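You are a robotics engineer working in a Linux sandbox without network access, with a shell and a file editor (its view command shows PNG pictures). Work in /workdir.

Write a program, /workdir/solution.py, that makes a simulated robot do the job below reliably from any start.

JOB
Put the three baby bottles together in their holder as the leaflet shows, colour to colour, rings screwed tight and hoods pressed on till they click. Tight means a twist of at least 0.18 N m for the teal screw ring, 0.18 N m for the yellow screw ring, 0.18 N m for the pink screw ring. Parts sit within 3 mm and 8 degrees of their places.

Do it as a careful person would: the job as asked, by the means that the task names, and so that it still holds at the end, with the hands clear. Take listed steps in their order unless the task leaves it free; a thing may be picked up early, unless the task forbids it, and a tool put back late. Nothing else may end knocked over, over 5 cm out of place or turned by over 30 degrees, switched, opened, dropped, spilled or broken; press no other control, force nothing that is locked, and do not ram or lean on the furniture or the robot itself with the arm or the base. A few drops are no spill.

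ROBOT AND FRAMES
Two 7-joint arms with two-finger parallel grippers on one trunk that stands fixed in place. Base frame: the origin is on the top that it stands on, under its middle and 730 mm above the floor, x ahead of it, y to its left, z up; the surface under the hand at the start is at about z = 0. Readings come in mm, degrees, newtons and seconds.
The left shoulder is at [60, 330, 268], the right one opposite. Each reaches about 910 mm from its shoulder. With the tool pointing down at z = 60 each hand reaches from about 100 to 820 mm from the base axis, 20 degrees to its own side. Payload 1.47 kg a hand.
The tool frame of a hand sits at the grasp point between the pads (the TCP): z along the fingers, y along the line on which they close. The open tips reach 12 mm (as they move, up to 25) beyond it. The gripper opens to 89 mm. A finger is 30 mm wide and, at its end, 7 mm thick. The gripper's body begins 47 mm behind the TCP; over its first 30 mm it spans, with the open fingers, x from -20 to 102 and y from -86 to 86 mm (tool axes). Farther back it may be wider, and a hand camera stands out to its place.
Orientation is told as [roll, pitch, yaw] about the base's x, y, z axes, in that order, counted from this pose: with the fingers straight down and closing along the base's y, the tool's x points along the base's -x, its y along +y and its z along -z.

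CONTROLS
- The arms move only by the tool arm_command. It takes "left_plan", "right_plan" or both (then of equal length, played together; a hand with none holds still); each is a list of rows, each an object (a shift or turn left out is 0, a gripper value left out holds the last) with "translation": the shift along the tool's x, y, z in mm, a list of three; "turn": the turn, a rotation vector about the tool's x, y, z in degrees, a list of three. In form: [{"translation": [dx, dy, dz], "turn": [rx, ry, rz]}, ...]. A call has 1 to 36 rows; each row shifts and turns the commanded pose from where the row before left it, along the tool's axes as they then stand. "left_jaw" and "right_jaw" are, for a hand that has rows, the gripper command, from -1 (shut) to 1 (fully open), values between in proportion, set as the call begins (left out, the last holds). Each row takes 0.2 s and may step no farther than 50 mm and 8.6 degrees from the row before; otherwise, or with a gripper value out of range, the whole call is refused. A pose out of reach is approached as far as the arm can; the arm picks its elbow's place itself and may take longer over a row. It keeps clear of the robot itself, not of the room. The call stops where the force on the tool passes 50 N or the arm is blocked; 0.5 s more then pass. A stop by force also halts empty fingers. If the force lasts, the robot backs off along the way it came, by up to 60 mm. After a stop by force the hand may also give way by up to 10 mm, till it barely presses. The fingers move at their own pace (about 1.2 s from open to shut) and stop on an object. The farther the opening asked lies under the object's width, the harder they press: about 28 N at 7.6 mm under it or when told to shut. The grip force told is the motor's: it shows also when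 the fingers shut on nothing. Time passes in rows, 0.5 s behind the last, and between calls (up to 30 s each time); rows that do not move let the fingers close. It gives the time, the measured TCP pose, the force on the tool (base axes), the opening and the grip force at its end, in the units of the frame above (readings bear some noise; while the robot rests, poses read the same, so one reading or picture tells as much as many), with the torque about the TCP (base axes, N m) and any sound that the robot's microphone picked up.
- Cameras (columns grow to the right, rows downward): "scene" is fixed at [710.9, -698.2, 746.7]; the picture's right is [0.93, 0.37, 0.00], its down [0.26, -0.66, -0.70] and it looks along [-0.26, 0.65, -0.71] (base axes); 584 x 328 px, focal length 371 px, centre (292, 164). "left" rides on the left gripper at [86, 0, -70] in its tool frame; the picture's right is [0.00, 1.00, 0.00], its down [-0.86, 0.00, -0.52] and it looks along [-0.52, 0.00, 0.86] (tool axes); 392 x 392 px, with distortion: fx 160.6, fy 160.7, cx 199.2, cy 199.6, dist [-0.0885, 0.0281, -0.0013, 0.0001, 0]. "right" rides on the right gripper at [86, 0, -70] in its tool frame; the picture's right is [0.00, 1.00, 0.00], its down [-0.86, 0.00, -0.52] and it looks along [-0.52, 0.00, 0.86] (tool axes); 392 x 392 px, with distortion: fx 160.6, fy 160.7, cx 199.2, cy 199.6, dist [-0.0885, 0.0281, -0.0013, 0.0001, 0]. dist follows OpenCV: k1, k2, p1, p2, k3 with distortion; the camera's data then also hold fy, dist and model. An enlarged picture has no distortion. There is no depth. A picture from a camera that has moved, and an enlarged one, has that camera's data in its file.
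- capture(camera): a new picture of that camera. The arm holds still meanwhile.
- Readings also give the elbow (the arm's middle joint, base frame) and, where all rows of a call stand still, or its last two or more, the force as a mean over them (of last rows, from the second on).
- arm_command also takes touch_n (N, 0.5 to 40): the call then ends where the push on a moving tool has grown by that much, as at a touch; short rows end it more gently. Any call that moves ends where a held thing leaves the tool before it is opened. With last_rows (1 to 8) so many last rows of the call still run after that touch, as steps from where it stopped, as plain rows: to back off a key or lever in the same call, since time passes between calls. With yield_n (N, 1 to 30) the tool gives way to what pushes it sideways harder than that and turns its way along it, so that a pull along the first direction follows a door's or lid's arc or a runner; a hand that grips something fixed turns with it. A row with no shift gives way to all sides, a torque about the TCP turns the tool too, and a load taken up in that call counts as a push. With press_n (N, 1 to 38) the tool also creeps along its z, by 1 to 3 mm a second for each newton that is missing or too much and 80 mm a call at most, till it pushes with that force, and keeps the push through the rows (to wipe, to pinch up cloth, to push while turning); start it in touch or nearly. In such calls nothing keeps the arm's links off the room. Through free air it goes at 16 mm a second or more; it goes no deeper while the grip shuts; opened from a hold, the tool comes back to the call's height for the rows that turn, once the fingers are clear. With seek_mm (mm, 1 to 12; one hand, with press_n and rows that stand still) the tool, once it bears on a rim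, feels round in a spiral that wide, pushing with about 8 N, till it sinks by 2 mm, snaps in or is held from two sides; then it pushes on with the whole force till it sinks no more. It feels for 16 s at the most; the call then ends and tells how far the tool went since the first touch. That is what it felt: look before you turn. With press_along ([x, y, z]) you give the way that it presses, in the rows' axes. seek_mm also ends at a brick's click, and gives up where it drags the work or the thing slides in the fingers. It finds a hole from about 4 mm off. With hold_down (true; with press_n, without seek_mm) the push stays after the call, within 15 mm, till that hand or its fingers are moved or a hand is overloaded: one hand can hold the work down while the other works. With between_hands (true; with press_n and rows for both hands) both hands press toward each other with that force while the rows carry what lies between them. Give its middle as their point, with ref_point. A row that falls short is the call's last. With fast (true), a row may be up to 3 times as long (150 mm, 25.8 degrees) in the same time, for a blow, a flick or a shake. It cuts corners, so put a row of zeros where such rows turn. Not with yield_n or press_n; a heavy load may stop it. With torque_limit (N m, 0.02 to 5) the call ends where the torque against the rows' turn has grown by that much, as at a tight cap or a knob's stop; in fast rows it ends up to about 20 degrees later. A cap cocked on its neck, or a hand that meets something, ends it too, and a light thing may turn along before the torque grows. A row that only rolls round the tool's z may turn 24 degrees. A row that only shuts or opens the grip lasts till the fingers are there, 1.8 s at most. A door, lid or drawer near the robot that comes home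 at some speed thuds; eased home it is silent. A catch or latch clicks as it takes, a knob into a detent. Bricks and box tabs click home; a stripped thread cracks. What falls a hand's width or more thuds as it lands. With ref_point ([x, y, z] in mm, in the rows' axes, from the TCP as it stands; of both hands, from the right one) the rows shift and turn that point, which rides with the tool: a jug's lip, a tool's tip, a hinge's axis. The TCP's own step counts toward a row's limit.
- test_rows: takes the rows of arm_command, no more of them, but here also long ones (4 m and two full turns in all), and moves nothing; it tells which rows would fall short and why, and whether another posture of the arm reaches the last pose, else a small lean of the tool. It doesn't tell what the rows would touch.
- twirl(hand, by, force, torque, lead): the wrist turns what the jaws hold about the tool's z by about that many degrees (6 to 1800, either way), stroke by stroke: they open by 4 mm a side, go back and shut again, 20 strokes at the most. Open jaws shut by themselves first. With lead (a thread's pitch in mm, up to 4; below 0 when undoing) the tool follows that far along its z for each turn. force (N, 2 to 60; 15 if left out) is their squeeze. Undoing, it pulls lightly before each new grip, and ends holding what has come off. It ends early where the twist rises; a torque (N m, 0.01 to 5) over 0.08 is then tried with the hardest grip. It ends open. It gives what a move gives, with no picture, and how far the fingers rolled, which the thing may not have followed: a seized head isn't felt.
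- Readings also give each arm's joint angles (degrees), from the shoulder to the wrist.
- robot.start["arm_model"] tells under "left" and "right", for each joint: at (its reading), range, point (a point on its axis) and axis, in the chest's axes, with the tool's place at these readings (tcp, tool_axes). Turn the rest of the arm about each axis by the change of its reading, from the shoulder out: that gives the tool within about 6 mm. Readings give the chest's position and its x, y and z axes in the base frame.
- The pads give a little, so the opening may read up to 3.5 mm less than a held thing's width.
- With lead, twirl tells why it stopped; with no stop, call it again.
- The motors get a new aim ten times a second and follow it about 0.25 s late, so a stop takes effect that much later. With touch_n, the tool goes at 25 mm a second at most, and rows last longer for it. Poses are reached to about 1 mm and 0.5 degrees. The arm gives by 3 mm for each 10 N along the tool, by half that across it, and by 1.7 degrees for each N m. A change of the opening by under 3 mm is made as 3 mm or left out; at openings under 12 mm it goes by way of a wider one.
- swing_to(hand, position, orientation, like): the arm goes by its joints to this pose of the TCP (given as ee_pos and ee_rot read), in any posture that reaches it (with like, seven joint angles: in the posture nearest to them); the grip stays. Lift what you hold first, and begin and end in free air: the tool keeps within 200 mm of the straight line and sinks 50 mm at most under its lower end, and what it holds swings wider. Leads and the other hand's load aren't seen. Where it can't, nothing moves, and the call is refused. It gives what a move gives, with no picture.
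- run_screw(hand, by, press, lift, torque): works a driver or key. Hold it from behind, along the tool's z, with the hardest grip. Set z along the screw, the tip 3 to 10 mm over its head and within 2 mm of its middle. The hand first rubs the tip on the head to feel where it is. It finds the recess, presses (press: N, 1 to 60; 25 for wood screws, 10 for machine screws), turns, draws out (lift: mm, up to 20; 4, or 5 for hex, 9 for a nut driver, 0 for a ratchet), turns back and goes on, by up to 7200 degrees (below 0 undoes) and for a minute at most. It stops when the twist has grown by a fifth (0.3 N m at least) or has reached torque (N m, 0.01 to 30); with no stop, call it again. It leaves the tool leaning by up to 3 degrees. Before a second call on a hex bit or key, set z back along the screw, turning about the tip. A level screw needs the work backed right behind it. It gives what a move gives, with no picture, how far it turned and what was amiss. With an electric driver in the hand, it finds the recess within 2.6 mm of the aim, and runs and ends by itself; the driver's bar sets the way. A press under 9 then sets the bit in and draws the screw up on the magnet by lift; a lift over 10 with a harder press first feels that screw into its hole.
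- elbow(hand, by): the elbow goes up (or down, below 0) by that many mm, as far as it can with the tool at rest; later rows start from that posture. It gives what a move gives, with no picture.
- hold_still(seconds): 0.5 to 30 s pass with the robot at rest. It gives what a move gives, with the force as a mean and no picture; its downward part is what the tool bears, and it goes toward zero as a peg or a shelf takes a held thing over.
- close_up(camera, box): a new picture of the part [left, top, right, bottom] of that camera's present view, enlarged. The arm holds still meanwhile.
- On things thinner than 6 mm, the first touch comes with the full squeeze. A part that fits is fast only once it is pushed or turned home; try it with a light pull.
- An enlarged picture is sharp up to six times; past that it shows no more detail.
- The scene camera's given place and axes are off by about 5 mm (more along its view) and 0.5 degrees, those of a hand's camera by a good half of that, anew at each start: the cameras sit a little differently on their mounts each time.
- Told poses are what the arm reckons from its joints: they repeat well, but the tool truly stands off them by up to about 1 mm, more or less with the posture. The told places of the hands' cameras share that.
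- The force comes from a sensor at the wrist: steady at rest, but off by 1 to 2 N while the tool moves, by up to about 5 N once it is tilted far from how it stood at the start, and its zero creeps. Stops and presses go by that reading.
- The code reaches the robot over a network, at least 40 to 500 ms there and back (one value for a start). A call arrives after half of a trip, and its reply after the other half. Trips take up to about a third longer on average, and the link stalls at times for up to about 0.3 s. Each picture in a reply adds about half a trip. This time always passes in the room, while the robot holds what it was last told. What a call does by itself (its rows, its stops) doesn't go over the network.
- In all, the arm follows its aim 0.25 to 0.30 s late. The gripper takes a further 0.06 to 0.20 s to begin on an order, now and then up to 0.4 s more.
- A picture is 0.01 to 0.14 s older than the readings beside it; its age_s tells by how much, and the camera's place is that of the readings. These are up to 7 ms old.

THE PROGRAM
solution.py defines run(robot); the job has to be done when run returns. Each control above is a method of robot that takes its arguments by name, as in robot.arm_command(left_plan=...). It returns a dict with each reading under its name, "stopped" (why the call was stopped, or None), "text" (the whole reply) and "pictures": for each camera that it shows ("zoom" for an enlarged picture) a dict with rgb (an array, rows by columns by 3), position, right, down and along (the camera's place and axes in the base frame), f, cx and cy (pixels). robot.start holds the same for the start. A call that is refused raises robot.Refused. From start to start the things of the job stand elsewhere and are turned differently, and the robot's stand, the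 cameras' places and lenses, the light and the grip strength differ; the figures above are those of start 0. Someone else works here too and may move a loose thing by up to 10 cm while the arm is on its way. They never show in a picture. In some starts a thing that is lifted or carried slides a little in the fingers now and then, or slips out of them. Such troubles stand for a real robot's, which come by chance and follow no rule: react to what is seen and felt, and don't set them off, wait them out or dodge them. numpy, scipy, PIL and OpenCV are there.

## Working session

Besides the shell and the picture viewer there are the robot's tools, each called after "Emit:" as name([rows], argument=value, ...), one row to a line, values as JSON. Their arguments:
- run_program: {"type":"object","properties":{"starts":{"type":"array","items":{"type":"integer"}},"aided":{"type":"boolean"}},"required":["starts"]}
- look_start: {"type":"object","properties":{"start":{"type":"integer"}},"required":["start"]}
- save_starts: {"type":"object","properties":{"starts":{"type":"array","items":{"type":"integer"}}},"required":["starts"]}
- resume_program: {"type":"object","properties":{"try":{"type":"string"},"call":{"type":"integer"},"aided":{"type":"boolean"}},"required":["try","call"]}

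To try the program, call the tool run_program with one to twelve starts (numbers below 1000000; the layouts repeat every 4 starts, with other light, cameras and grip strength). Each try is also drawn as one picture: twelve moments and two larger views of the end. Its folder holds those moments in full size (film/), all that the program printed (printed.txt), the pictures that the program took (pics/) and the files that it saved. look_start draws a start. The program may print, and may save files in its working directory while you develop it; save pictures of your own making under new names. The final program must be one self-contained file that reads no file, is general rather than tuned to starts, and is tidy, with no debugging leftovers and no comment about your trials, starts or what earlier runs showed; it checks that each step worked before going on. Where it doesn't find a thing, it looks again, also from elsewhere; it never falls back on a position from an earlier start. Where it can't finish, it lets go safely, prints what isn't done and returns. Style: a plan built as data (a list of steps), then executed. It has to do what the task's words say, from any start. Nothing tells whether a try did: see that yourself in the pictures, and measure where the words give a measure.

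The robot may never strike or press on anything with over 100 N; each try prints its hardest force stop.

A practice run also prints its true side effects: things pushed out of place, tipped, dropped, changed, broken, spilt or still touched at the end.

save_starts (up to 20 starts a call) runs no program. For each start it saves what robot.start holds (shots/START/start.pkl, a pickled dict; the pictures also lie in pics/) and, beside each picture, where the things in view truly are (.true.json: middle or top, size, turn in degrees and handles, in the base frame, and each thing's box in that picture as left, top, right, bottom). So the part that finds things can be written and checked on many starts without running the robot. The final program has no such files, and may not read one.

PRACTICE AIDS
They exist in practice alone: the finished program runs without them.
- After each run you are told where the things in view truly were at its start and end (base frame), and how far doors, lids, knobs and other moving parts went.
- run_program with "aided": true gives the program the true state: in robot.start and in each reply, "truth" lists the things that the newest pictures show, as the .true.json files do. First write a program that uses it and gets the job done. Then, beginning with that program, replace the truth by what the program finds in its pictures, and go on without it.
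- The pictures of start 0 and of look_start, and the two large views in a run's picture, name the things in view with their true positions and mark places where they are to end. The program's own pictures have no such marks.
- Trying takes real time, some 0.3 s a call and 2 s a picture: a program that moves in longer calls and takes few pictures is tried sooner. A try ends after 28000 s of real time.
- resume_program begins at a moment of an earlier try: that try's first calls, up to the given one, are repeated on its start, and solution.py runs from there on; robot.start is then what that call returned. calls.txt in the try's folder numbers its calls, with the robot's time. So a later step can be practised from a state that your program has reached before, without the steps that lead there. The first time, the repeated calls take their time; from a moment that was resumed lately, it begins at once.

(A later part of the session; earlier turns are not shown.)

```bash
cd /workdir; cat src/d_find.py
```

```text
# ---------------------------------------------------------------- finding things in a picture

# By how much the axis of a part that lies on its side points upward.
LYING = {"bottle": 0.0, "vent": 14.3, "nipple": -24.5, "ring": 0.0, "hood": 0.0}
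TABLE_X, TABLE_Y = np.arange(-100.0, 950.0, 5.0), np.arange(-750.0, 750.0, 5.0)
GOOD_HUES, GOOD_EDGES, GOOD_PRINT = 0.4, 0.3, 0.4
# The print on the leaflet, from its middle: the rules between the panels; the rows of headings; blank rows.
RULES, INKED_ROWS, BLANK_ROWS = (-198, -99, 0, 99, 198), (134, 112, -19), (148, 86, -4, -45, -136)

# A pose that a part may have, and how well the picture bears it out.
Match = namedtuple("Match", "merit part")


def square(half, step):
    """Level shifts."""
    steps = np.arange(-(half // step), half // step + 1) * step
    return lattice(steps, steps, [0.0])


def rate(view, part, shifts):
    """How well the hues agree with the part after each shift, up to 1; and how much of it shows."""
    sketch = sketch_of(part.kind, part.to_own(view.position), 5.0)
    sizes = sketch.sizes * exposed(part, sketch.patches)
    patches, halo = part.to_base(sketch.patches), part.to_base(sketch.halo[exposed(part, sketch.halo)])
    whole, sizes = sizes.sum(), sizes * view.shows(patches)

    def share(hue, points, weights=None):
        if not len(points):
            return np.zeros(len(shifts))
        return np.average(view.sample(view.hues[hue], view.project(points + shifts[:, None])), 1, weights)

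    fits, weights = [np.zeros(len(shifts))], [1e-6]
    for name in ("own", "white"):
        chosen = (sketch.hues == name) & (sizes > 0)
        fits.append(share(part.hue if name == "own" else name, patches[chosen], sizes[chosen]))
        weights.append(np.sqrt(sizes[chosen].sum()) * (3 if name == "own" and part.kind == "hole" else 1))
    halo = patches[(sketch.hues == "other") & (sizes > 0)] if part.kind == "hole" else halo[view.shows(halo)]
    spill = share("warm" if part.hue == "tan" else part.hue, halo)
    if part.kind == "bottle" and part.stage == LOOSE:
        spill += 0.5 * share("white", halo)
    shown = sizes.sum() / whole
    return (np.average(fits, 0, weights) - spill) * min(1.0, shown / 0.5), shown


def slide(view, part, shifts):
    """The part, shifted to where its hues agree best."""
    merits, _ = rate(view, part, shifts)
    return Match(merits.max(), replace(part, foot=part.foot + shifts[merits.argmax()]))


def snap(view, part, spread, axes=np.eye(3)):
    """The part, moved onto the edges in the picture.

    Spread tells how far it may shift along the axes, turn about them and (in percent) flatten along the second.
    """
    def moved(values):
        turned = part.turned(Rotation.from_rotvec(axes @ values[3:6], degrees=True).as_matrix())
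        flatten = np.eye(3) + np.outer(axes[:, 1], axes[:, 1]) * values[6] / 100
        return replace(turned, foot=turned.foot + axes @ values[:3], squeeze=flatten @ part.squeeze)

    def placing(values):
        there = moved(values)
        return view, there.foot, there.frame

    finest = max(0.8, 1.5 / view.scale(part.middle))
    values, support = align(lambda values: [outline_of(view, moved(values), placing)],
                            np.maximum(spread, 1e-3), (2.5 + finest, 1.8 * finest, finest))
    return Match(support, moved(values))


def best(matches):
    return max(matches, key=lambda match: match.merit)


def resting(part, axis, spot):
    """A loose part that rests with this axis on the floor at a spot, with its middle over it."""
    corners = np.array([corner[:2] for corner in SECTIONS[part.kind]])
    lowest = (corners @ [-np.hypot(*axis[:2]), axis[2]]).min()
    foot = spot - axis * KINDS[part.kind].height / 2 * [1, 1, 0] - UP * lowest
    return replace(part, foot=foot, axis=axis, held=False, lost=False, squeeze=np.eye(3))


def any_way_up(part, spot):
    """The part at a spot: upright, upside down, and lying on its side in every direction."""
    if part.kind == "hole":
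        return [replace(part, foot=np.r_[spot[:2], HOLDER_TOP], lost=False)]
    rise = np.radians(LYING[part.kind])
    axes = [UP, -UP, *(level(np.arange(0.0, 360.0, 20.0)) * np.cos(rise) + UP * np.sin(rise))]
    return [resting(part, axis, spot) for axis in axes]


def table_grid(view, height):
    ground = lattice(TABLE_X, TABLE_Y, [height]).reshape(len(TABLE_X), -1, 3)
    return ground, view.project(ground)


def best_place(merits_of, place, stages):
    """Searches places (x, y, heading) on ever finer grids, each given as counts and sizes of its steps."""
    for counts, step in stages:
        places = place + lattice(*(np.arange(-count, count + 1) for count in counts)) * step
        merits = np.concatenate([merits_of(some, step[0]) for some in np.array_split(places, len(places) // 3000 + 1)])
        place = places[merits.argmax()]
    return place, merits.max()


def border(width, length, count=9):
    """Points round a rectangle."""
    steps = np.linspace(-0.9, 0.9, count)
    return np.vstack([lattice(steps, [-1, 1], [0]), lattice([-1, 1], steps, [0])]) * [width / 2, length / 2, 0]


def find_board(view):
    """Corners of the dark board that the parts are laid out on."""
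    def lay(places, points):
        return places[:, None] * [1, 1, 0] + BOARD_TOP * UP + points @ spin(UP, -places[:, 2])

    def merits_of(places, step):
        inner = np.vstack([border(*BOARD_SIZE * 0.5), border(*BOARD_SIZE - 2 * step)])
        inner, outer = (view.sample(dark, view.project(lay(places, points))).mean(1)
                        for points in (inner, border(*BOARD_SIZE + 2 * step)))
        return inner - 0.5 * outer

    dark = np.pad((view.hues["dark"] - view.hues["warm"])[1:-1, 1:-1], 1)
    place, _ = best_place(merits_of, np.array([400.0, 0.0, 0.0]), [((10, 13, 15), (30, 30, 6)), ((5, 5, 5), (8, 8, 1.5))])
    return lay(place[None], np.array([[1, 1], [1, -1], [-1, -1], [-1, 1]]) * BOARD_SIZE / 2 @ np.eye(2, 3))[0, :, :2].astype(np.float32)


def blots(view, hue, board, count=16):
    """Rays through the most striking patches of a hue that are about as large as a part; those on the board first."""
    ground, pixels = table_grid(view, 35.0)
    here = view.sample(view.hues[hue], pixels)
    contrast = cv2.GaussianBlur(here, (0, 0), 2.2) * ramp(cv2.blur(here, (25, 25)), 0.9, 0.3) * view.contains(pixels)
    peaks = (contrast == cv2.dilate(contrast, np.ones((7, 7)))) & (contrast > 0.05)
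    spots = ground[peaks]
    merits = contrast[peaks] + [inside(board, spot) > 0 for spot in spots]
    spots = spots[np.argsort(-merits)]
    return spots[view.shows(spots + 60 * unit(view.position - spots))][:count] - view.position


def on_ray(view, part, ray):
    """The part at the height that it has, with its coloured bulk on the ray."""
    bulk = part.foot + part.axis * {"bottle": 53.0, "vent": 60.0, "nipple": 14.0}.get(part.kind, KINDS[part.kind].height / 2)
    return replace(part, foot=part.foot + view.position + ray * (bulk[2] - view.position[2]) / ray[2] - bulk)


def scan(view, wanted, poses_of, board):
    """Looks all over the picture for the wanted parts, in the poses given for each; maps parts to what was found."""
    rays = [(hue, ray) for hue in {part.hue for part in wanted} for ray in blots(view, hue, board)]
    known, merits = {}, np.zeros((len(wanted), len(rays)))
    for row, part in enumerate(wanted):
        for column, (hue, ray) in enumerate(rays):
            key = part.kind, part.stage, column
            if hue == part.hue and key not in known:
                shifts = square(0.85 * KINDS[part.kind].radius, 5.5)
                match = best(slide(view, on_ray(view, pose, ray), shifts) for pose in poses_of(part))
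                if match.merit > GOOD_HUES / 2:
                    match = slide(view, match.part, square(6, 2.0))
                    support = snap(view, match.part, (2, 2, 0, 0, 0, 0, 0)).merit
                    taken = any(other.kind != "hole" and same_spot(view, other, match.part) for other in view.others)
                    astray = inside(board, match.part.middle) < 0
                    match = Match(0.7 * match.merit + 0.5 * support - 0.2 * astray - taken, match.part)
                known[key] = match
            merits[row, column] = known[key].merit if hue == part.hue else 0.0
    while True:
        found = {(row, column): known[wanted[row].kind, wanted[row].stage, column]
                 for row, column in zip(*linear_sum_assignment(np.maximum(merits, GOOD_HUES), maximize=True))
                 if merits[row, column] > GOOD_HUES}
        clashes = [min(a, b, key=merits.__getitem__) for a, b in combinations(found, 2)
                   if same_spot(view, found[a].part, found[b].part)]
        if not clashes:
            return {wanted[row]: match for (row, _), match in found.items()}
        merits[clashes[0]] = 0.0


def same_spot(view, a, b):
    rays = unit([a.middle - view.position, b.middle - view.position])
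    return np.linalg.norm(rays[0] - rays[1]) * np.linalg.norm(a.middle - view.position) < 28


def find_leaflet(view):
    """Place of the white sheet with ruled panels that leans on the table, and how well its print shows there."""
    scale = view.scale(np.array([250.0, 0.0, 130.0]))
    paper, grey = view.hues["white"].copy(), view.colours.mean(2) + 20
    for middle, radius in zip(view.project(view.balls[:, :3]), view.balls[:, 3] * view.scale(view.balls[:, :3])):
        cv2.circle(paper, np.clip(middle, -5000, 5000).astype(int).tolist(), int(radius * 1.1), 0.35, -1)
    paper = cv2.GaussianBlur(paper, (0, 0), 8 * scale)
    ink = ramp(grey / cv2.morphologyEx(grey, cv2.MORPH_CLOSE, np.ones((int(6 * scale) * 2 + 1,) * 2)), 0.98, 0.88)
    ink = cv2.GaussianBlur(ink.astype(np.float32), (0, 0), scale)
    rules, across = lattice(RULES, np.linspace(-140, 120, 16), [0]), np.linspace(-190, 190, 25)
    contrasts = [(rules, np.vstack([rules - [6, 0, 0], rules + [6, 0, 0]])),
                 (lattice(across, INKED_ROWS, [0]), lattice(across, BLANK_ROWS, [0]))]

    def seen(image, places, points):
        middles, axes = leaflet_frame(places)
        faces_camera = ((view.position - middles) * axes[..., 2]).sum(1, keepdims=True) > 0
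        return view.sample(image, view.project(middles[:, None] + points @ np.swapaxes(axes, 1, 2))) * faces_camera

    def by_paper(places, step):
        inner = np.vstack([border(*LEAFLET_SIZE * 0.5), border(*LEAFLET_SIZE - 2 * step - 8)])
        return seen(paper, places, inner).mean(1) - seen(paper, places, border(*LEAFLET_SIZE + 2 * step + 8)).mean(1)

    def by_print(places, step):
        return 0.3 * by_paper(places, 10) + sum(seen(ink, places, inked).mean(1) - seen(ink, places, blank).mean(1)
                                                for inked, blank in contrasts)

    place, _ = best_place(by_paper, np.array([350.0, 0.0, 0.0]), [((14, 22, 10), (25, 25, 12)), ((4, 4, 4), (10, 10, 4))])
    return best_place(by_print, place, [((18, 18, 7), (4, 4, 1.5)), ((4, 4, 4), (1.3, 1.3, 0.5))])


def trace(view, part, shifts):
    """The part, after those three of the shifts that lay most of its outline on edges; no two are alike."""
    points, tangents, _ = outline_of(view, part, None)
    if not len(points):
        return [part]
    pixels = view.project(part.to_base(points))
    normals = unit((view.project(part.to_base(points + 0.1 * tangents)) - pixels)[:, ::-1] * [1, -1])
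    pixels = view.project(part.to_base(points) + shifts[:, None])
    merits, found = view.edge_strengths(pixels, normals, 0.6 * view.scale(part.middle)).mean(1), []
    for _ in range(3):
        shift = shifts[merits.argmax()]
        found.append(replace(part, foot=part.foot + shift))
        merits[np.linalg.norm(shifts - shift, axis=1) < 3] = -1
    return found


def snap_best(view, starts, spread, axes=np.eye(3)):
    """Snaps from each of the starts; the first is the likeliest, and wins a close contest."""
    first, *others = (snap(view, start, spread, axes) for start in starts)
    return best([Match(first.merit + 0.025, first.part), *others])


def verdict(view, match):
    """Joins the support by edges with that by hues; above 1 the part is taken to be there."""
    hues, _ = rate(view, match.part, np.zeros((1, 3)))
    return Match(min(match.merit / GOOD_EDGES, 2 * hues[0] / GOOD_HUES), match.part)


def fit_resting(view, part, reach):
    """Fits a part that rests within reach of where it is thought to be."""
    starts = [*trace(view, part, square(reach, 1.2)), slide(view, part, square(reach, 3.0)).part]
    spread = (2, 2, 0.3, 0, 0, 0, 0) if abs(part.axis[2]) > 0.9999 else (2, 2, 1.5, 3, 3, 6, 0)
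    return verdict(view, snap_best(view, starts, spread))


def fit_fallen(view, poses, reach):
    """Fits a part that has about one of these poses."""
    slid = sorted((slide(view, pose, square(reach, 3.0)) for pose in poses), key=lambda match: -match.merit)
    level_ones = [match for match in slid[10:] if abs(match.part.axis[2]) > 0.9999]
    return best(fit_resting(view, match.part, 6) for match in slid[:10] + level_ones)


def fit_seated(view, part):
    """Fits a part that has been set on another; it may have caught higher up, or askew."""
    def fit(pose, shifts):
        return verdict(view, snap_best(view, [pose, *trace(view, pose, shifts)], (1.5, 1.5, 1.5, 2, 2, 0, 0)))

    match = fit(part, lattice(np.arange(-4, 5), np.arange(-4, 5), np.arange(-1, 14)))
    if match.merit > 1.4:
        return match
    askew = [fit(part.turned(spin(level(heading), tilt)), 1.5 * lattice(np.arange(-5, 6), np.arange(-5, 6), np.arange(14)))
             for tilt in (12, 24) for heading in range(0, 360, 45)]
    return best([match, *(Match(other.merit - 0.2, other.part) for other in askew)])


def fit_held(view, part, axes):
    """Fits a part that is between the jaws of a tool with these axes, and may have slid or tipped there."""
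    def fit(pose):
        starts = [pose, *trace(view, pose, lattice(np.arange(-6, 7), [-1, 0, 1], np.arange(-4, 15)) @ axes.T)]
        match = snap_best(view, starts, (1.2, 1, 2, 0.7, 2.5, 0, 2.5), axes)
        return Match(match.merit / GOOD_EDGES, match.part)

    match = fit(part)
    if match.merit > 1.5:
        return match
    tipped = [fit(part.turned(spin(axes[:, 1], tilt))) for tilt in (-30, -20, -10, 10, 20, 30)]
    return best([match, *(Match(other.merit - 0.2, other.part) for other in tipped)])
```

```bash
cd /workdir; cat src/d_eyes.py
```

```text
# ---------------------------------------------------------------- looking

# How far a camera may be off: shifts along its axes and turns about them.
HAND_CAMERA_SPREAD = (2.0, 2.0, 2.0, 0.25, 0.25, 0.25)
SCENE_CAMERA_SPREAD = (5.0, 5.0, 8.0, 0.5, 0.5, 0.5)
HEADINGS = np.arange(0.0, 360.0, 15.0)


def around(spot, radius):
    return spot + level(HEADINGS) * radius


class Eyes:
    """Takes the pictures, and keeps the bench in line with what they show."""

    def __init__(self, robot, hands, bench):
        self.robot, self.hands, self.bench = robot, hands, bench
        pictures = robot.start["pictures"]
        self.tints = {camera: tint_of(picture["rgb"]) for camera, picture in pictures.items()}
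        self.errors = {camera: np.zeros(6) for camera in pictures}
        self.lenses = {camera: View(picture, 1.0) for camera, picture in pictures.items()}
        for hand in HANDS:
            (position, axes), lens = hands.pose(hand), self.lenses[hand]
            lens.position, lens.axes = (lens.position - position) @ axes, axes.T @ lens.axes
        self.side = 0.0

    # Pictures.

    def view_of(self, camera, picture):
        hands, view = self.hands, View(picture, self.tints[camera]).corrected(self.errors[camera])
        view.balls = np.vstack([MAST_BALLS, *(hands.body(hand, bulk=hand_balls(hands.opening(hand)))[0]
                                              for hand in HANDS if hand != camera)])
        if camera in HANDS:
            (position, axes), fingers = hands.pose(camera), hand_balls(hands.opening(camera))[:JAW_BALLS]
            view.balls = np.vstack([view.balls, np.c_[position + fingers[:, :3] @ axes.T, fingers[:, 3]]])
        view.others = [part for part in self.bench.parts if not part.lost and not part.held]
        view.others += [hands.held(hand) for hand in HANDS if hands.holds[hand]]
        return view

    def enlarged(self, camera, box):
        return self.robot.close_up(camera=camera, box=[float(edge) for edge in box])["pictures"]["zoom"]

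    def whole(self, hand):
        return self.view_of(hand, self.robot.capture(camera=hand)["pictures"][hand])

    def close_up(self, hand, points, margin):
        """An enlarged view that takes in the points and a margin round them."""
        (position, axes), lens = self.hands.pose(hand), self.lenses[hand]
        points = (points - position) @ axes
        pixels, margins = lens.project(points), margin * lens.scale(points)[:, None]
        low, high = np.maximum((pixels - margins).min(0), 0), np.minimum((pixels + margins).max(0), lens.size)
        half = np.clip((high - low).max() / 2, lens.size.min() / 11.5, lens.size.min() / 2)
        middle = np.clip((low + high) / 2, half, lens.size - half)
        return self.view_of(hand, self.enlarged(hand, np.r_[middle - half, middle + half]))

    def overview(self):
        """The scene camera's whole view, pieced together from four enlarged ones."""
        lens = self.lenses["scene"]
        tile = np.round(0.555 * lens.size)
        tiles = [self.enlarged("scene", np.r_[corner, corner + tile]) for corner in lattice([0, 1], [0, 1]) * (lens.size - tile)]
        zoom = tiles[0]["f"] / lens.focal[0]
        (width, height), (cx, cy) = (lens.size * zoom).astype(int), lens.centre * zoom
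        rgb = np.zeros((height, width, 3), np.uint8)
        for picture in tiles:
            scale = tiles[0]["f"] / picture["f"]
            warp = np.array([[scale, 0, cx - scale * picture["cx"]], [0, scale, cy - scale * picture["cy"]]])
            cv2.warpAffine(np.ascontiguousarray(picture["rgb"]), warp, (int(width), int(height)), rgb, borderMode=cv2.BORDER_TRANSPARENT)
        return self.view_of("scene", dict(tiles[0], rgb=rgb, cx=cx, cy=cy))

    def stand_over(self, spot, height):
        """Brings a hand's camera high over a spot, each time from another side; gives that hand."""
        hands, self.side = self.hands, self.side + 135
        height = max(height, self.bench.top_near(spot, spot, 110) + 55)
        choices = [[(np.r_[spot[:2], height] + level(heading) * (0.3 * height - 68), pointing_down(heading))]
                   for heading in HEADINGS]
        ways = [way for hand in HANDS for way in hands.ways(
            hand, choices, hands.bulk(hand), bonus=6 * np.cos(np.radians(HEADINGS - self.side)) - 20 * bool(hands.holds[hand]))]
        return hands.begin(sorted(ways, key=lambda way: -way.merit)).hand

    # Checks from nearby.

    def confirm(self, hand, part, within=12.0):
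        """Measures a resting part; it is a trouble if that is not within this distance of where it was."""
        view = self.close_up(hand, part.bounds, within + 10).without(part)
        match = fit_resting(view, part, within + 6)
        shift = (match.part.foot - part.foot) * [1, 1, 0]
        if match.merit < 1 or part.stage > LOOSE and np.linalg.norm(shift) > 5:
            part.lost = True
            raise Trouble(f"the {part} is not where it was")
        swing = np.linalg.norm(match.part.axis - part.axis)
        if part.stage > LOOSE:
            for each in self.bench.stack(part.colour):
                each.foot = each.foot + shift
        else:
            part.foot, part.axis = match.part.foot, match.part.axis
        if np.linalg.norm(shift) > within or swing > 0.25:
            raise Trouble(f"the {part} has been moved")

    def seat_height(self, hand, part):
        """How high the foot of a part stands on its base; None if it does not sit there squarely."""
        kind, base = KINDS[part.kind], self.bench.base_of(part)
        seated = replace(part, foot=np.r_[base.foot[:2], RING_HOME if part.kind == "ring" else kind.seat], axis=UP)
        match = fit_seated(self.close_up(hand, seated.bounds, 20).without(part), seated)
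        foot, part.lost = match.part.foot, match.merit < 1
        if not part.lost and np.linalg.norm((foot - base.foot)[:2]) < 2.7 and foot[2] < kind.seat + 2 and slant(match.part.axis) < 6:
            part.foot, part.axis, part.stage = np.r_[foot[:2], foot[2] if part.kind == "ring" else kind.seat], UP, max(part.stage, SET)
            return foot[2]
        if not part.lost:
            part.foot, part.axis = foot, match.part.axis
        return None

    def measure_hold(self, hand):
        """Measures how a part lies in the jaws; tells whether the picture shows it there."""
        (position, axes), part = self.hands.pose(hand), self.hands.held(hand)
        match = fit_held(self.close_up(hand, part.bounds, 14).without(part), part, axes)
        if match.merit > 1:
            self.hands.holds[hand] = Hold(part, (match.part.foot - position) @ axes, match.part.axis @ axes)
        return match.merit > 1

    # The first look round.

    def survey(self):
        """Finds the leaflet, the board and the parts, and learns how the cameras sit."""
        bench, scene = self.bench, self.overview()
        bench.board, bench.doubt = find_board(scene), 15.0
        bench.leaflet, merit = find_leaflet(scene)
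        if merit < GOOD_PRINT:
            bench.leaflet, merit = self.look_round_for_leaflet()
        sighted = {}
        for part, match in scan(scene.without(*bench.parts), bench.parts, lambda part: [part], bench.board).items():
            part.foot, part.lost, sighted[part] = match.part.foot, False, match.part.middle
        self.search(bench.holes)
        for hand in sorted(HANDS, key=lambda hand: -bench.gap_to_leaflet(self.hands.body(hand))[0]):
            self.calibrate(hand)
        for side in (1, -1):
            group = [part for part in bench.loose() if side * (part.foot - bench.holder) @ bench.row > 0]
            if group:
                hand = self.stand_over(np.mean([part.foot for part in group], 0), 300)
                self.review(self.close_up(hand, np.vstack([part.bounds for part in group]), 60))
        scene = self.correct(scene, sighted)
        bench.board, (place, merit) = find_board(scene), find_leaflet(scene)
        if merit > GOOD_PRINT:
            bench.leaflet, bench.doubt = place, 0.0
        for kind in ("vent", "nipple"):
            alike = [part for part in bench.loose() if part.kind == kind]
            for part, foot in zip(alike, sorted((part.foot for part in alike), key=lambda foot: np.linalg.norm(foot - bench.holder))):
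                part.foot = foot
        self.search(bench.parts)
        bench.stands = [part.foot[:2] for part in bench.loose() if part.kind == "vent" and part.upright]

    def look_round_for_leaflet(self):
        """Rolls each wrist where it stands until its camera sees the leaflet."""
        for hand in HANDS:
            sense = self.hands.arms[hand].roll_sense(self.hands.posture(hand))
            for _ in range(4):
                position, axes = self.hands.aim[hand]
                self.hands.move(hand, [(position, axes @ spin(UP, 70 * sense))], turn=20)
                place, merit = find_leaflet(self.whole(hand))
                if merit > GOOD_PRINT:
                    return place, merit
        raise Trouble("the leaflet is not to be seen")

    def calibrate(self, hand):
        """Learns how a hand's camera sits from the holes, seen from three sides; so also where the holder is."""
        bench, hands, holes = self.bench, self.hands, self.bench.holes
        before, row = bench.holder, bench.row
        for hole in holes:
            hole.foot = before + row * HOLE_SPACING * round((hole.foot - before) @ row / HOLE_SPACING)
        choices = [[(np.r_[before[:2], 170.0], pointing_down(heading - turn)) for turn in range(0, 181, 45)] for heading in HEADINGS]
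        way = hands.begin(hands.ways(hand, choices, hands.bulk(hand)))
        self.tints[hand] = tint_of(self.robot.capture(camera=hand)["pictures"][hand]["rgb"])
        views = []
        for poses in ([], way.poses[1:3], way.poses[3:]):
            hands.move(hand, poses, turn=23)
            views.append(self.close_up(hand, np.vstack([hole.bounds for hole in holes]), 25).without(*holes))
        self.find_holder(views, [((9, 9, 3), (4, 4, 2)), ((3, 3, 3), (1.5, 1.5, 0.7))])

        def outline(view, hole, values):
            def placing(values):
                return view.corrected(values[:6]), hole.foot + bench.carried(hole, values[6:]), hole.frame
            view_now, foot, _ = placing(values)
            return outline_of(view_now, replace(hole, foot=foot), placing)

        values, support = align(lambda values: [outline(view, hole, values) for view in views for hole in holes],
                                (*HAND_CAMERA_SPREAD, 5, 5, 3), (8, 4, 2, 1))
        if support < GOOD_EDGES:
            raise Trouble(f"the {hand} camera does not see the holder plainly")
        self.errors[hand] = self.errors[hand] + values[:6]
        bench.move_holder(values[6:])
        shift = bench.holder - before
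        bench.leaflet, bench.doubt = bench.leaflet + shift, min(bench.doubt, 8.0)
        for part in bench.loose():
            part.foot = part.foot + shift

    def correct(self, scene, sighted):
        """Learns how the scene camera sits, from where it put the parts that the hands have since measured."""
        pairs = np.array([(part.middle, seen) for part, seen in sighted.items() if not part.lost])
        points, pixels = pairs[:, 0], scene.project(pairs[:, 1])

        def misses(error):
            return np.r_[(scene.corrected(error).project(points) - pixels).ravel() / 1.5, error / SCENE_CAMERA_SPREAD]

        error = least_squares(misses, np.zeros(6), loss="soft_l1").x
        self.errors["scene"] = self.errors["scene"] + error
        return scene.corrected(error)

    # Finding things again.

    def review(self, view):
        """Measures the loose parts that a view takes in; those that it does not bear out are lost."""
        for part in self.bench.loose():
            seen = view.without(part)
            if view.contains(view.project(part.bounds)).all() and rate(seen, part, np.zeros((1, 3)))[1] > 0.7:
                match = fit_resting(seen, part, 22)
                part.lost = match.merit < 1
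                if not part.lost:
                    part.foot, part.axis = match.part.foot, match.part.axis
        view.others = [part for part in view.others if not part.lost]

    def find_holder(self, views, stages):
        """Moves the holder, with all that is in it, to where the hues agree best."""
        bench = self.bench
        marks = [part for part in bench.parts if part.stage > LOOSE and part.kind in ("hole", "bottle", "ring", "hood")]

        def merits_of(moves, _):
            return sum(rate(view.without(part), part, bench.carried(part, moves))[0] for view in views for part in marks)

        for stage in stages:
            bench.move_holder(best_place(merits_of, np.zeros(3), [stage])[0])

    def review_holder(self):
        """Finds the holder again, and sees whether the lost parts sit in their places."""
        bench, missed = self.bench, [part for part in self.bench.parts if part.lost]
        for part in missed:
            part.lost = part.stage == LOOSE
        for radius, stage in ((250, ((15, 15, 5), (8, 8, 8))), (160, ((5, 5, 4), (3, 3, 2)))):
            hand = self.stand_over(bench.holder, 330)
            view = self.close_up(hand, around(bench.holder, radius), 0)
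            self.find_holder([view], [stage])
        for colour in COLOURS:
            stack = bench.stack(colour)
            mark = stack[:2][-1]
            match = fit_resting(view.without(mark), mark, 8)
            shift = (match.part.foot - mark.foot) * [1, 1, 0] * (match.merit > 1)
            for part in stack:
                part.foot = part.foot + shift
        for part in missed:
            if part.kind != "hole" and part.stage <= SET and bench.base_of(part).stage > LOOSE:
                if self.seat_height(self.stand_over(bench.base_of(part).foot, 200), part) is None:
                    part.stage = LOOSE

    def wide_views(self, spot):
        """Views from over a spot, from the scene camera, and from over each stretch of the board."""
        middle, sides = self.bench.board.mean(0), np.diff(self.bench.board[:3], axis=0)
        along = max(sides, key=np.linalg.norm)
        stations = [np.r_[middle + share * along, 30.0] for share in (-0.38, -0.13, 0.13, 0.38)]
        for station in [spot, None, *sorted(stations, key=lambda station: np.linalg.norm(station - spot)), None]:
            if station is None:
                yield self.overview()
                continue
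            try:
                hand = self.stand_over(station, 300)
            except Trouble:
                continue
            view = self.close_up(hand, around(station, 210), 0)
            wider = self.whole(hand)
            self.review(view)
            yield view
            yield wider

    def examine(self, part, seen):
        """Goes to look closely at what was taken for a lost part, and finds out which way up it is."""
        hand = self.stand_over(seen.middle, 170)
        poses = [pose for floor in self.bench.floors(seen.middle) for pose in any_way_up(part, np.r_[seen.middle[:2], floor])]
        match = fit_fallen(self.close_up(hand, seen.bounds, 40), poses, 24)
        if match.merit > 1.15:
            part.foot, part.axis, part.lost = match.part.foot, match.part.axis, False

    def search(self, parts):
        """Looks for those of the parts that are lost."""
        bench = self.bench
        lost = [part for part in parts if part.lost]
        if not lost:
            return
        spot = np.r_[lost[0].middle[:2], 30.0]
        if inside(bench.board, spot) < -150:
            spot[:2] = bench.board.mean(0)
        for view in self.wide_views(spot):
            lost = [part for part in parts if part.lost]
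            found = scan(view, lost, lambda part: any_way_up(part, UP * BOARD_TOP), bench.board) if lost else {}
            for part, match in found.items():
                self.examine(part, match.part)
            if not any(part.lost for part in parts):
                return
        raise Trouble(" and ".join(f"the {part}" for part in parts if part.lost) + " could not be found")
```

```bash
cd /workdir; cat src/e_steps.py
```

```text
# ---------------------------------------------------------------- the steps

FINGER_REACH = 25.0
PINCH_DEPTH = 19.0      # the pads bear on a part this far beyond the grasp point
LEANS = (-55.0, 35.0)   # how far a hand can lean either way with its fingers at the board
SQUARE_HOLD = 28.0      # a part that tips more than this in the jaws is put down and taken again


class Assembler:
    """Does the steps of the plan. Each raises Trouble if it fails, and may be begun again after recover."""

    def __init__(self, robot):
        self.bench = Bench()
        self.hands = Hands(robot, self.bench)
        self.eyes = Eyes(robot, self.hands, self.bench)
        self.surveyed = False

    # Ways to come at things from above.

    def from_above(self, spot, end, below):
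        """Poses to look at a spot, to stand over it and to end at it; the hand's load hangs so far below it."""
        position, axes = end
        out = unit(axes[:, 0] * [1, 1, 0])
        back = position - out * max(0.0, axes @ [86.0, 0.0, -70.0] @ out - 34)
        height = max(self.bench.top_near(spot, spot, 110) + 22 + below, position[2] + 20)
        return [(np.r_[back[:2], height], axes), (np.r_[position[:2], height], axes), end]

    def picking(self, part, axes):
        pinch = part.foot + part.axis * (KINDS[part.kind].grip - PINCH_DEPTH)
        position = pinch - PINCH_DEPTH * axes[:, 2]
        below = np.abs(axes[2]) @ [15.0, 0.0, FINGER_REACH]
        position[2] = max(position[2], self.bench.floors(part.middle)[0] * (pinch[2] < 40) + below + 3)
        return self.from_above(part.middle, (position, axes), below + 25 * (not part.upright))

    def setting(self, hold, part, heading):
        """Poses to bring a held part to the pose given by part, with the hand's camera towards heading."""
        wanted = pointing_down(heading).T @ part.axis
        axes = pointing_down(heading) @ Rotation.align_vectors([wanted], [hold.axis])[0].as_matrix()
        position = part.foot - axes @ hold.foot
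        return self.from_above(part.middle, (position, axes), max(position[2] - part.bounds[:, 2].min(), FINGER_REACH))

    def seated(self, part):
        return replace(part, foot=np.r_[self.bench.base_of(part).foot[:2], KINDS[part.kind].seat], axis=UP)

    @staticmethod
    def tip_of(hold):
        """By how much the top of a held part leans towards the hand's camera."""
        return np.degrees(np.arctan2(hold.axis[0], -hold.axis[2]))

    def can_seat(self, hold):
        """A vent cannot stand on the board, so it goes to its bottle even if it is held aslant."""
        return abs(self.tip_of(hold)) < (50 if hold.part.kind == "vent" else SQUARE_HOLD)

    def ways_to_seat(self, hand, hold, origin=None):
        choices = [self.setting(hold, self.seated(hold.part), heading) for heading in HEADINGS]
        bulk = self.hands.bulk(hand, KINDS[hold.part.kind].wide, hold)
        return self.hands.ways(hand, choices, bulk, [hold.part, *self.bench.stack(hold.part.colour)], origin)

    def ways_to_put_down(self, hand, hold, origin=None):
        """Ways to set a held part on a free spot: as nearly upright as the hand can lean, or else on its side."""
        tip, part = self.tip_of(hold), hold.part
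        tilt = np.clip(0.0, tip + LEANS[0], tip + LEANS[1])
        if abs(tilt) > SQUARE_HOLD or part.kind == "vent":
            tilt = np.clip(np.copysign(90 - LYING[part.kind], tip), tip + LEANS[0], tip + LEANS[1])
        choices = [self.setting(hold, resting(part, spin(level(heading + 90), tilt) @ UP, spot + UP), heading)
                   for spot in self.bench.free_spots(part.middle) for heading in HEADINGS[::2]]
        bulk = self.hands.bulk(hand, KINDS[part.kind].wide, hold)
        return self.hands.ways(hand, choices, bulk, [part], origin) if choices else []

    @staticmethod
    def grasps(part):
        """Groups of tool axes to take a part with, the handiest first."""
        if part.upright:
            return [[pointing_down(heading, lean) for heading in HEADINGS] for lean in (0, 12, -12, 24, -24)]
        tops = HEADINGS if part.axis[2] < -0.7 else [azimuth(part.axis)]
        return [[pointing_down(top + 180 * (lean < 0), lean) for top in tops] for lean in (*LEANS, -45.0)] + [
            [pointing_down(top + side) for top in tops for side in (0, 180)]]

    def ways_to_pick(self, part):
        """Ways to pick a part, for the hand that has the most room both there and where it goes next."""
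        options = []
        for rank, group in enumerate(self.grasps(part)):
            for hand in HANDS:
                picks = self.hands.ways(hand, [self.picking(part, axes) for axes in group],
                                        hand_balls(KINDS[part.kind].wide), self.bench.at(part.middle))
                if picks:
                    hold = hold_of(part, picks[0].poses[-1])
                    onward = (self.ways_to_seat if self.can_seat(hold) else self.ways_to_put_down)(hand, hold, picks[0].postures[0])
                    reach = np.linalg.norm((part.foot - self.hands.arms[hand].shoulder)[:2])
                    helps = part.upright or picks[0].poses[0][1][2, 2] > -0.99
                    options += [(picks[0].merit + way.merit - 0.02 * abs(reach - 400) - 4 * rank - 100 * (not helps), picks)
                                for way in onward[:1]]
            if any(merit > 12 for merit, _ in options):
                break
        if not options:
            raise Trouble(f"neither hand can bring the {part} to its place")
        return max(options, key=lambda option: option[0])[1]

    # Fitting a part.

    def pick(self, part):
        hands, kind = self.hands, KINDS[part.kind]
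        way = hands.begin(self.ways_to_pick(part))
        hand, axes, before = way.hand, way.poses[0][1], azimuth(part.axis)
        self.eyes.confirm(hand, part)
        if abs(part.axis[2]) < 0.7:
            axes = spin(UP, azimuth(part.axis) - before) @ axes
        _, above, grasp = self.picking(part, axes)
        hands.move(hand, [above], kind.wide)
        if hands.move(hand, [grasp], touch=5, step=10):
            part.lost = True
            raise Trouble(f"the fingers met something at the {part}")
        self.eyes.confirm(hand, part, within=4.0)
        hands.settle(hand, grasp, 1.0, tries=1)
        hands.grip(hand, kind.shut)
        if not self.grips(hand, part):
            part.lost = True
            raise Trouble(f"the fingers did not shut on the {part}")
        hands.take(hand, part)
        lift = self.bench.top_near(part.foot, part.foot, 110) + 30 - part.bounds[:, 2].min()
        hands.rise(hand, grasp[0][2] + max(lift, 40))
        self.check_hold(hand)
        return hand

    def grips(self, hand, part):
        kind = KINDS[part.kind]
        return kind.shut + 0.8 < self.hands.opening(hand) < 2 * kind.radius + 4

    def check_hold(self, hand):
        """Tells whether the part in the jaws can go to its seat as it is held."""
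        part = self.hands.holds[hand].part
        seen = self.grips(hand, part) and self.eyes.measure_hold(hand)
        if not self.grips(hand, part):
            raise Trouble(f"the {part} has slipped out of the fingers")
        return seen and self.can_seat(self.hands.holds[hand])

    def let_go(self, hand):
        hands, part = self.hands, self.hands.holds[hand].part
        hands.disown(hand)
        hands.grip(hand, max(KINDS[part.kind].wide, hands.opening(hand) + 14))
        hands.rise(hand, part.bounds[:, 2].max() + FINGER_REACH + 25)

    def put_down(self, hand):
        """Sets what a hand holds on a free spot, and sees how it has come to rest."""
        hands, part = self.hands, self.hands.held(hand)
        position, axes = hands.begin(self.ways_to_put_down(hand, hands.holds[hand])).poses[-1]
        hands.move(hand, [(np.r_[position[:2], hands.aim[hand][0][2]], axes)])
        if not hands.move(hand, [(position + 25 * UP, axes)], touch=4, step=10):
            hands.move(hand, [(position - 12 * UP, axes)], touch=3, step=3)
        self.let_go(hand)
        part.lost = True
        self.eyes.examine(part, part)

    def place(self, hand):
        hands, part = self.hands, self.hands.holds[hand].part
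        kind, base = KINDS[part.kind], self.bench.base_of(part)
        heading = azimuth(hands.begin(self.ways_to_seat(hand, hands.holds[hand])).poses[0][1][:, 1]) + 90
        self.eyes.confirm(hand, base)
        hands.move(hand, [self.setting(hands.holds[hand], self.seated(part), heading)[1]])
        if not self.check_hold(hand):
            raise Trouble(f"the {part} has shifted in the fingers")
        _, above, (position, axes) = self.setting(hands.holds[hand], self.seated(part), heading)
        near = position + UP * (kind.entry + 6), axes
        hands.move(hand, [above])
        if not hands.move(hand, [near], touch=5, step=10):
            hands.settle(hand, near, 0.5)
            hands.move(hand, [hands.shifted(hand, -UP * (kind.entry + 10))], touch=3, step=3)
        if kind.drop < hands.pose(hand)[0][2] - position[2] < kind.entry + 5:
            hands.feel_in(hand)
        # A ring that has come to rest on the rim of the neck drops over it once it is let go.
        if hands.pose(hand)[0][2] - position[2] > (kind.entry + 1.5 if part.kind == "ring" else kind.drop):
            raise Trouble(f"the {part} does not go onto the {base}")
        self.let_go(hand)
        if self.eyes.seat_height(hand, part) is None:
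            raise Trouble(f"the {part} does not sit in its place")

    def fit(self, part):
        """Brings a part to its seat; one that cannot be held squarely is first set upright."""
        hand = next((hand for hand in HANDS if self.hands.holds[hand]), None)
        if hand and (self.hands.holds[hand].part is not part or not self.check_hold(hand)):
            return self.put_down(hand)
        hand = hand or self.pick(part)
        return self.place(hand) if self.can_seat(self.hands.holds[hand]) else self.put_down(hand)

    # Screwing a ring down.

    def inward(self, hand):
        """The way to aim a downward push, since the arm gives outward under it."""
        position = self.hands.pose(hand)[0]
        return 0.25 * unit((self.hands.arms[hand].shoulder - position) * [1, 1, 0]) - UP

    def run_down(self, ring):
        """Turns the ring to the end of its thread, pushing so that the bottle stays behind."""
        hands, kind = self.hands, KINDS["ring"]
        ways = []
        for sweep in (240.0, 180.0, 120.0):
            def poses(heading):
                position = ring.foot + UP * kind.grip
                turning = [(position, pointing_down(heading - turn)) for turn in np.arange(0, sweep + 1, 30.0)]
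                return self.from_above(ring.foot, turning[0], FINGER_REACH)[:2] + turning
            for hand in HANDS:
                ways += hands.ways(hand, [poses(heading) for heading in HEADINGS[::2]], hand_balls(kind.wide),
                                   self.bench.stack(ring.colour), bonus=np.full(len(HEADINGS), sweep / 15))
            if ways and max(way.merit for way in ways) > sweep / 15:
                break
        way = hands.begin(sorted(ways, key=lambda way: -way.merit))
        hand = way.hand
        self.eyes.confirm(hand, ring)
        turns = [axes for _, axes in way.poses[2:]]
        sink = PITCH * (len(turns) - 1) / 12
        position = ring.foot + UP * (kind.grip + 1)
        hands.move(hand, [(np.r_[position[:2], way.poses[1][0][2]], turns[0])], kind.wide)
        if hands.move(hand, [(position, turns[0])], touch=5, step=10):
            raise Trouble(f"the fingers met something at the {ring}")
        sunk = max(0.0, kind.seat - 1 - ring.foot[2])
        for _ in range(int(12 / sink)):
            hands.settle(hand, (position, turns[0]), 0.7, tries=1)
            hands.grip(hand, kind.shut)
            free = hands.aim[hand][0]
            pressed = free + 7 * self.inward(hand)
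            hands.move(hand, [(pressed, turns[0])], step=3.5, rest=1)
            before = hands.pose(hand)[0][2]
            hands.move(hand, [(pressed - UP * sink * k / (len(turns) - 1), axes) for k, axes in enumerate(turns)][1:], turn=15)
            gain = before - hands.pose(hand)[0][2]
            sunk, ring.foot = sunk + gain, ring.foot - UP * gain
            position = np.r_[position[:2], hands.pose(hand)[0][2] + 1]
            hands.move(hand, [(np.r_[free[:2], position[2]], turns[-1])])
            hands.grip(hand, kind.wide)
            if sunk > 3.2 and gain < 0.6 * sink or sunk > 5.3:
                break
            hands.move(hand, [(position, axes) for axes in turns[::-1]][1:], turn=15)
        hands.rise(hand, way.poses[1][0][2])
        if (self.eyes.seat_height(hand, ring) or np.inf) > RING_HOME + 2:
            raise Trouble(f"the {ring} has not run down its thread")
        ring.stage = RUN_DOWN

    def ways_to_tighten(self, ring):
        """Pairs of ways: for one hand to hold the bottle from the side, for the other to turn the ring."""
        hands, row = self.hands, azimuth(self.bench.row)
        waist, top = np.r_[ring.foot[:2], 66.0], ring.foot + UP * (KINDS["ring"].grip + 1)
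        pairs = []
        for side in (row + 90, row - 90):
            holding, turning = [], []
            for off, lean in ((0, 52), (0, 48), (-6, 52), (6, 52)):
                axes, out = pointing_down(side + off, lean), level(side + off)
                end = waist - 13 * axes[:, 2]
                holding.append([(end + out * back + UP * up, axes) for back, up in ((30, 125), (25, 80), (12, 20), (0, 0))])
            for off in (0, -10, 10):
                axes = spin(UP, off) @ pointing_down(side + 180, 3)
                first, last = spin(UP, 12) @ axes, spin(UP, -12) @ axes
                turning.append([(top - 45 * level(side) + UP * 70, first), (top + UP * 45, first), (top, first), (top, last)])
            for holder in HANDS:
                turner = hands.other(holder)
                holds = hands.ways(holder, holding, hand_balls(70), self.bench.stack(ring.colour)[1:])[:12]
                turns = hands.ways(turner, turning, hand_balls(60), self.bench.stack(ring.colour))[:24]
                for hold in holds:
                    fixed = hands.body(holder, hold.postures[-1:], hand_balls(52))[0]
                    for turn in turns:
                        gap = gap_between(hands.body(turner, turn.postures, hand_balls(60)), fixed).min()
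                        if gap > 0:
                            pairs.append((hold.merit + turn.merit + 2 * min(gap, 12), hold, turn))
        return [pair[1:] for pair in sorted(pairs, key=lambda pair: -pair[0])]

    def twist_ring(self, ring, way):
        """Turns a ring on in short strokes until the wrist feels the twist aimed at; gives the twist."""
        hands, hand, first = self.hands, way.hand, way.poses[2][1]
        self.eyes.confirm(hand, ring)
        top = ring.foot + UP * (KINDS["ring"].grip + 1)
        hands.move(hand, [(top + UP * 45, first)], 60)
        try:
            if hands.move(hand, [(top, first)], touch=6, step=10):
                raise Trouble(f"the fingers met something at the {ring}")
            hands.settle(hand, (top, first), 0.8, tries=1)
            top = hands.aim[hand][0]
            for _ in range(16):
                zero = hands.moment(hand)[2]
                hands.grip(hand, 34)
                for angle in (6, 12, 18, 24):
                    hands.move(hand, [(top, spin(UP, -angle) @ first)], rest=2)
                    if hands.moment(hand)[2] - zero > TWIST_AIMED:
                        return hands.moment(hand)[2] - zero
                hands.grip(hand, 60)
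                hands.move(hand, [(top, first)], turn=12)
            return 0.0
        finally:
            hands.grip(hand, 60)
            hands.move(hand, [(top + UP * 45, first), way.poses[0]])

    def tighten(self, ring):
        """One hand holds the bottle from the side while the other twists the ring."""
        hands, pairs = self.hands, self.ways_to_tighten(ring)
        if not pairs:
            raise Trouble(f"the {ring.colour} bottle cannot be held from the side")
        hold, turn = pairs[0]
        holder, turner = hold.hand, turn.hand
        hands.begin([hold], hand_balls(70))
        hands.move(holder, hold.poses[1:2], 70)
        if hands.move(holder, hold.poses[2:], touch=8, step=10):
            ring.lost = True
            raise Trouble(f"the fingers met something beside the {ring.colour} bottle")
        try:
            hands.settle(holder, hold.poses[-1], 0.8, tries=1)
            hands.grip(holder, 40)
            if not self.grips(holder, self.bench.find("bottle", ring.colour)):
                ring.lost = True
                raise Trouble(f"the fingers did not shut on the {ring.colour} bottle")
            hands.go(turner, turn.postures[0], turn.poses[0])
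            twist = self.twist_ring(ring, turn)
        finally:
            leaving = np.vstack([hands.between(a, b) for a, b in zip(hold.postures, hold.postures[1:])])
            hands.stand_aside(turner, hands.body(holder, leaving, hand_balls(70)).reshape(-1, 4))
            hands.grip(holder, 70)
            hands.move(holder, hold.poses[-2::-1], step=20)
        if twist < TWIST_AIMED:
            raise Trouble(f"the {ring} has not come tight")
        print(f"The {ring} took a twist of {twist:.2f} N m.")
        ring.stage = FAST

    # Pressing a hood on.

    def press(self, hood):
        hands = self.hands
        top = hood.foot + UP * (KINDS["hood"].height + FINGER_REACH)
        choices = [self.from_above(hood.foot, (top, pointing_down(heading)), FINGER_REACH) for heading in HEADINGS]
        ways = [way for hand in HANDS for way in hands.ways(hand, choices, hand_balls(0), self.bench.stack(hood.colour))]
        way = hands.begin(sorted(ways, key=lambda way: -way.merit))
        hand, axes = way.hand, way.poses[0][1]
        self.eyes.confirm(hand, hood)
        top = hood.foot + UP * (KINDS["hood"].height + FINGER_REACH)
        hands.grip(hand, 0)
        hands.move(hand, [(np.r_[top[:2], way.poses[1][0][2]], axes), (top + UP * 8, axes)])
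        hands.settle(hand, (top, axes), 0.7)
        zero = hands.force(hand)
        hands.move(hand, [hands.shifted(hand, -UP * 16)], touch=3, step=3)
        hands.sounds.clear()
        for _ in range(16):
            drift = (hands.pose(hand)[0] - top) * [1, 1, 0]
            push = (hands.force(hand) - zero)[2]
            if hands.sounds or push > 45:
                break
            hands.move(hand, [hands.shifted(hand, np.clip((47 - push) / 3.5, 0.7, 3.5) * self.inward(hand) - 0.7 * drift)], rest=1)
        hands.move(hand, [(top + UP * 4, axes), (top + UP * 40, axes)], step=10)
        hands.grip(hand, 60)
        if not hands.sounds:
            raise Trouble(f"the {hood} has not clicked")
        hood.stage = FAST

    # Beginning, mending and ending.

    def survey(self, _):
        self.eyes.survey()
        self.surveyed = True

    def withdraw(self):
        """Opens the hands that hold no part, and lifts both off the work; the upper one first."""
        hands = self.hands
        for hand in sorted(HANDS, key=lambda hand: -hands.pose(hand)[0][2]):
            if hands.holds[hand]:
                hands.move(hand, [], rest=4)
                part = hands.holds[hand].part
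                if not self.grips(hand, part):
                    hands.disown(hand)
                    part.lost = True
            if not hands.holds[hand] and hands.opening(hand) < 56:
                hands.grip(hand, max(hands.opening(hand) + 16, 50))
            position = hands.pose(hand)[0]
            load = KINDS[hands.holds[hand].part.kind].grip + 20 if hands.holds[hand] else FINGER_REACH
            hands.rise(hand, self.bench.top_near(position, position, 110) + load + 40)

    def recover(self):
        """Gets clear after a trouble, and finds what has gone astray."""
        bench = self.bench
        self.withdraw()
        if self.surveyed:
            if any(part.lost and (part.stage > LOOSE or np.linalg.norm((part.middle - bench.holder)[:2]) < 125) for part in bench.parts):
                self.eyes.review_holder()
            self.eyes.search(bench.parts)

    def finish(self):
        """Puts down what is still held, and takes the hands clear."""
        self.withdraw()
        for hand in HANDS:
            if self.hands.holds[hand]:
                self.put_down(hand)
        for hand in HANDS:
            self.hands.rise(hand, 280)

    def has_done(self, step):
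        if step.kind is None:
            return self.surveyed
        return self.bench.find(step.kind, step.colour).stage >= step.stage

    def do(self, step):
        step.action(self, step.kind and self.bench.find(step.kind, step.colour))


# ---------------------------------------------------------------- the plan

# A step is done when the part of this kind and colour has come to this stage.
Step = namedtuple("Step", "says action kind colour stage", defaults=[None] * 3)
MOST_TRIES = 10


def make_plan():
    """The leaflet's steps in their order, each for all three bottles."""
    plan = [Step("find the parts", Assembler.survey)]
    for kind, says in (("bottle", "stand the {} bottle in its hole"), ("vent", "put a vent into the {} bottle"),
                       ("nipple", "set a nipple on the {} bottle")):
        plan += [Step(says.format(colour), Assembler.fit, kind, colour, SET) for colour in COLOURS]
    for colour in COLOURS:
        plan += [Step(f"set the {colour} ring on", Assembler.fit, "ring", colour, SET),
                 Step(f"screw the {colour} ring down", Assembler.run_down, "ring", colour, RUN_DOWN),
                 Step(f"tighten the {colour} ring", Assembler.tighten, "ring", colour, FAST)]
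    for colour in COLOURS:
        plan += [Step(f"set the {colour} hood on", Assembler.fit, "hood", colour, SET),
                 Step(f"press the {colour} hood till it clicks", Assembler.press, "hood", colour, FAST)]
    return plan


def run(robot):
    """Works at the first step that is not done, until none is left or one has failed too often."""
    assembler, plan, tries, troubled = Assembler(robot), make_plan(), Counter(), False
    while undone := [step for step in plan if not assembler.has_done(step)]:
        step = undone[0]
        if tries[step] >= MOST_TRIES:
            break
        try:
            if troubled or assembler.surveyed and any(part.lost for part in assembler.bench.parts):
                assembler.recover()
                troubled = False
            else:
                print(f"Next: {step.says}.")
                assembler.do(step)
                tries[step] += 1
        except Trouble as trouble:
            print(f"Trouble: {trouble}.")
            tries[step], troubled = tries[step] + 1, True
    try:
        assembler.finish()
    except Trouble as trouble:
        print(f"Trouble: {trouble}.")
    print("Not done: " + "; ".join(step.says for step in undone) + "." if undone else "All three bottles are put together.")
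```

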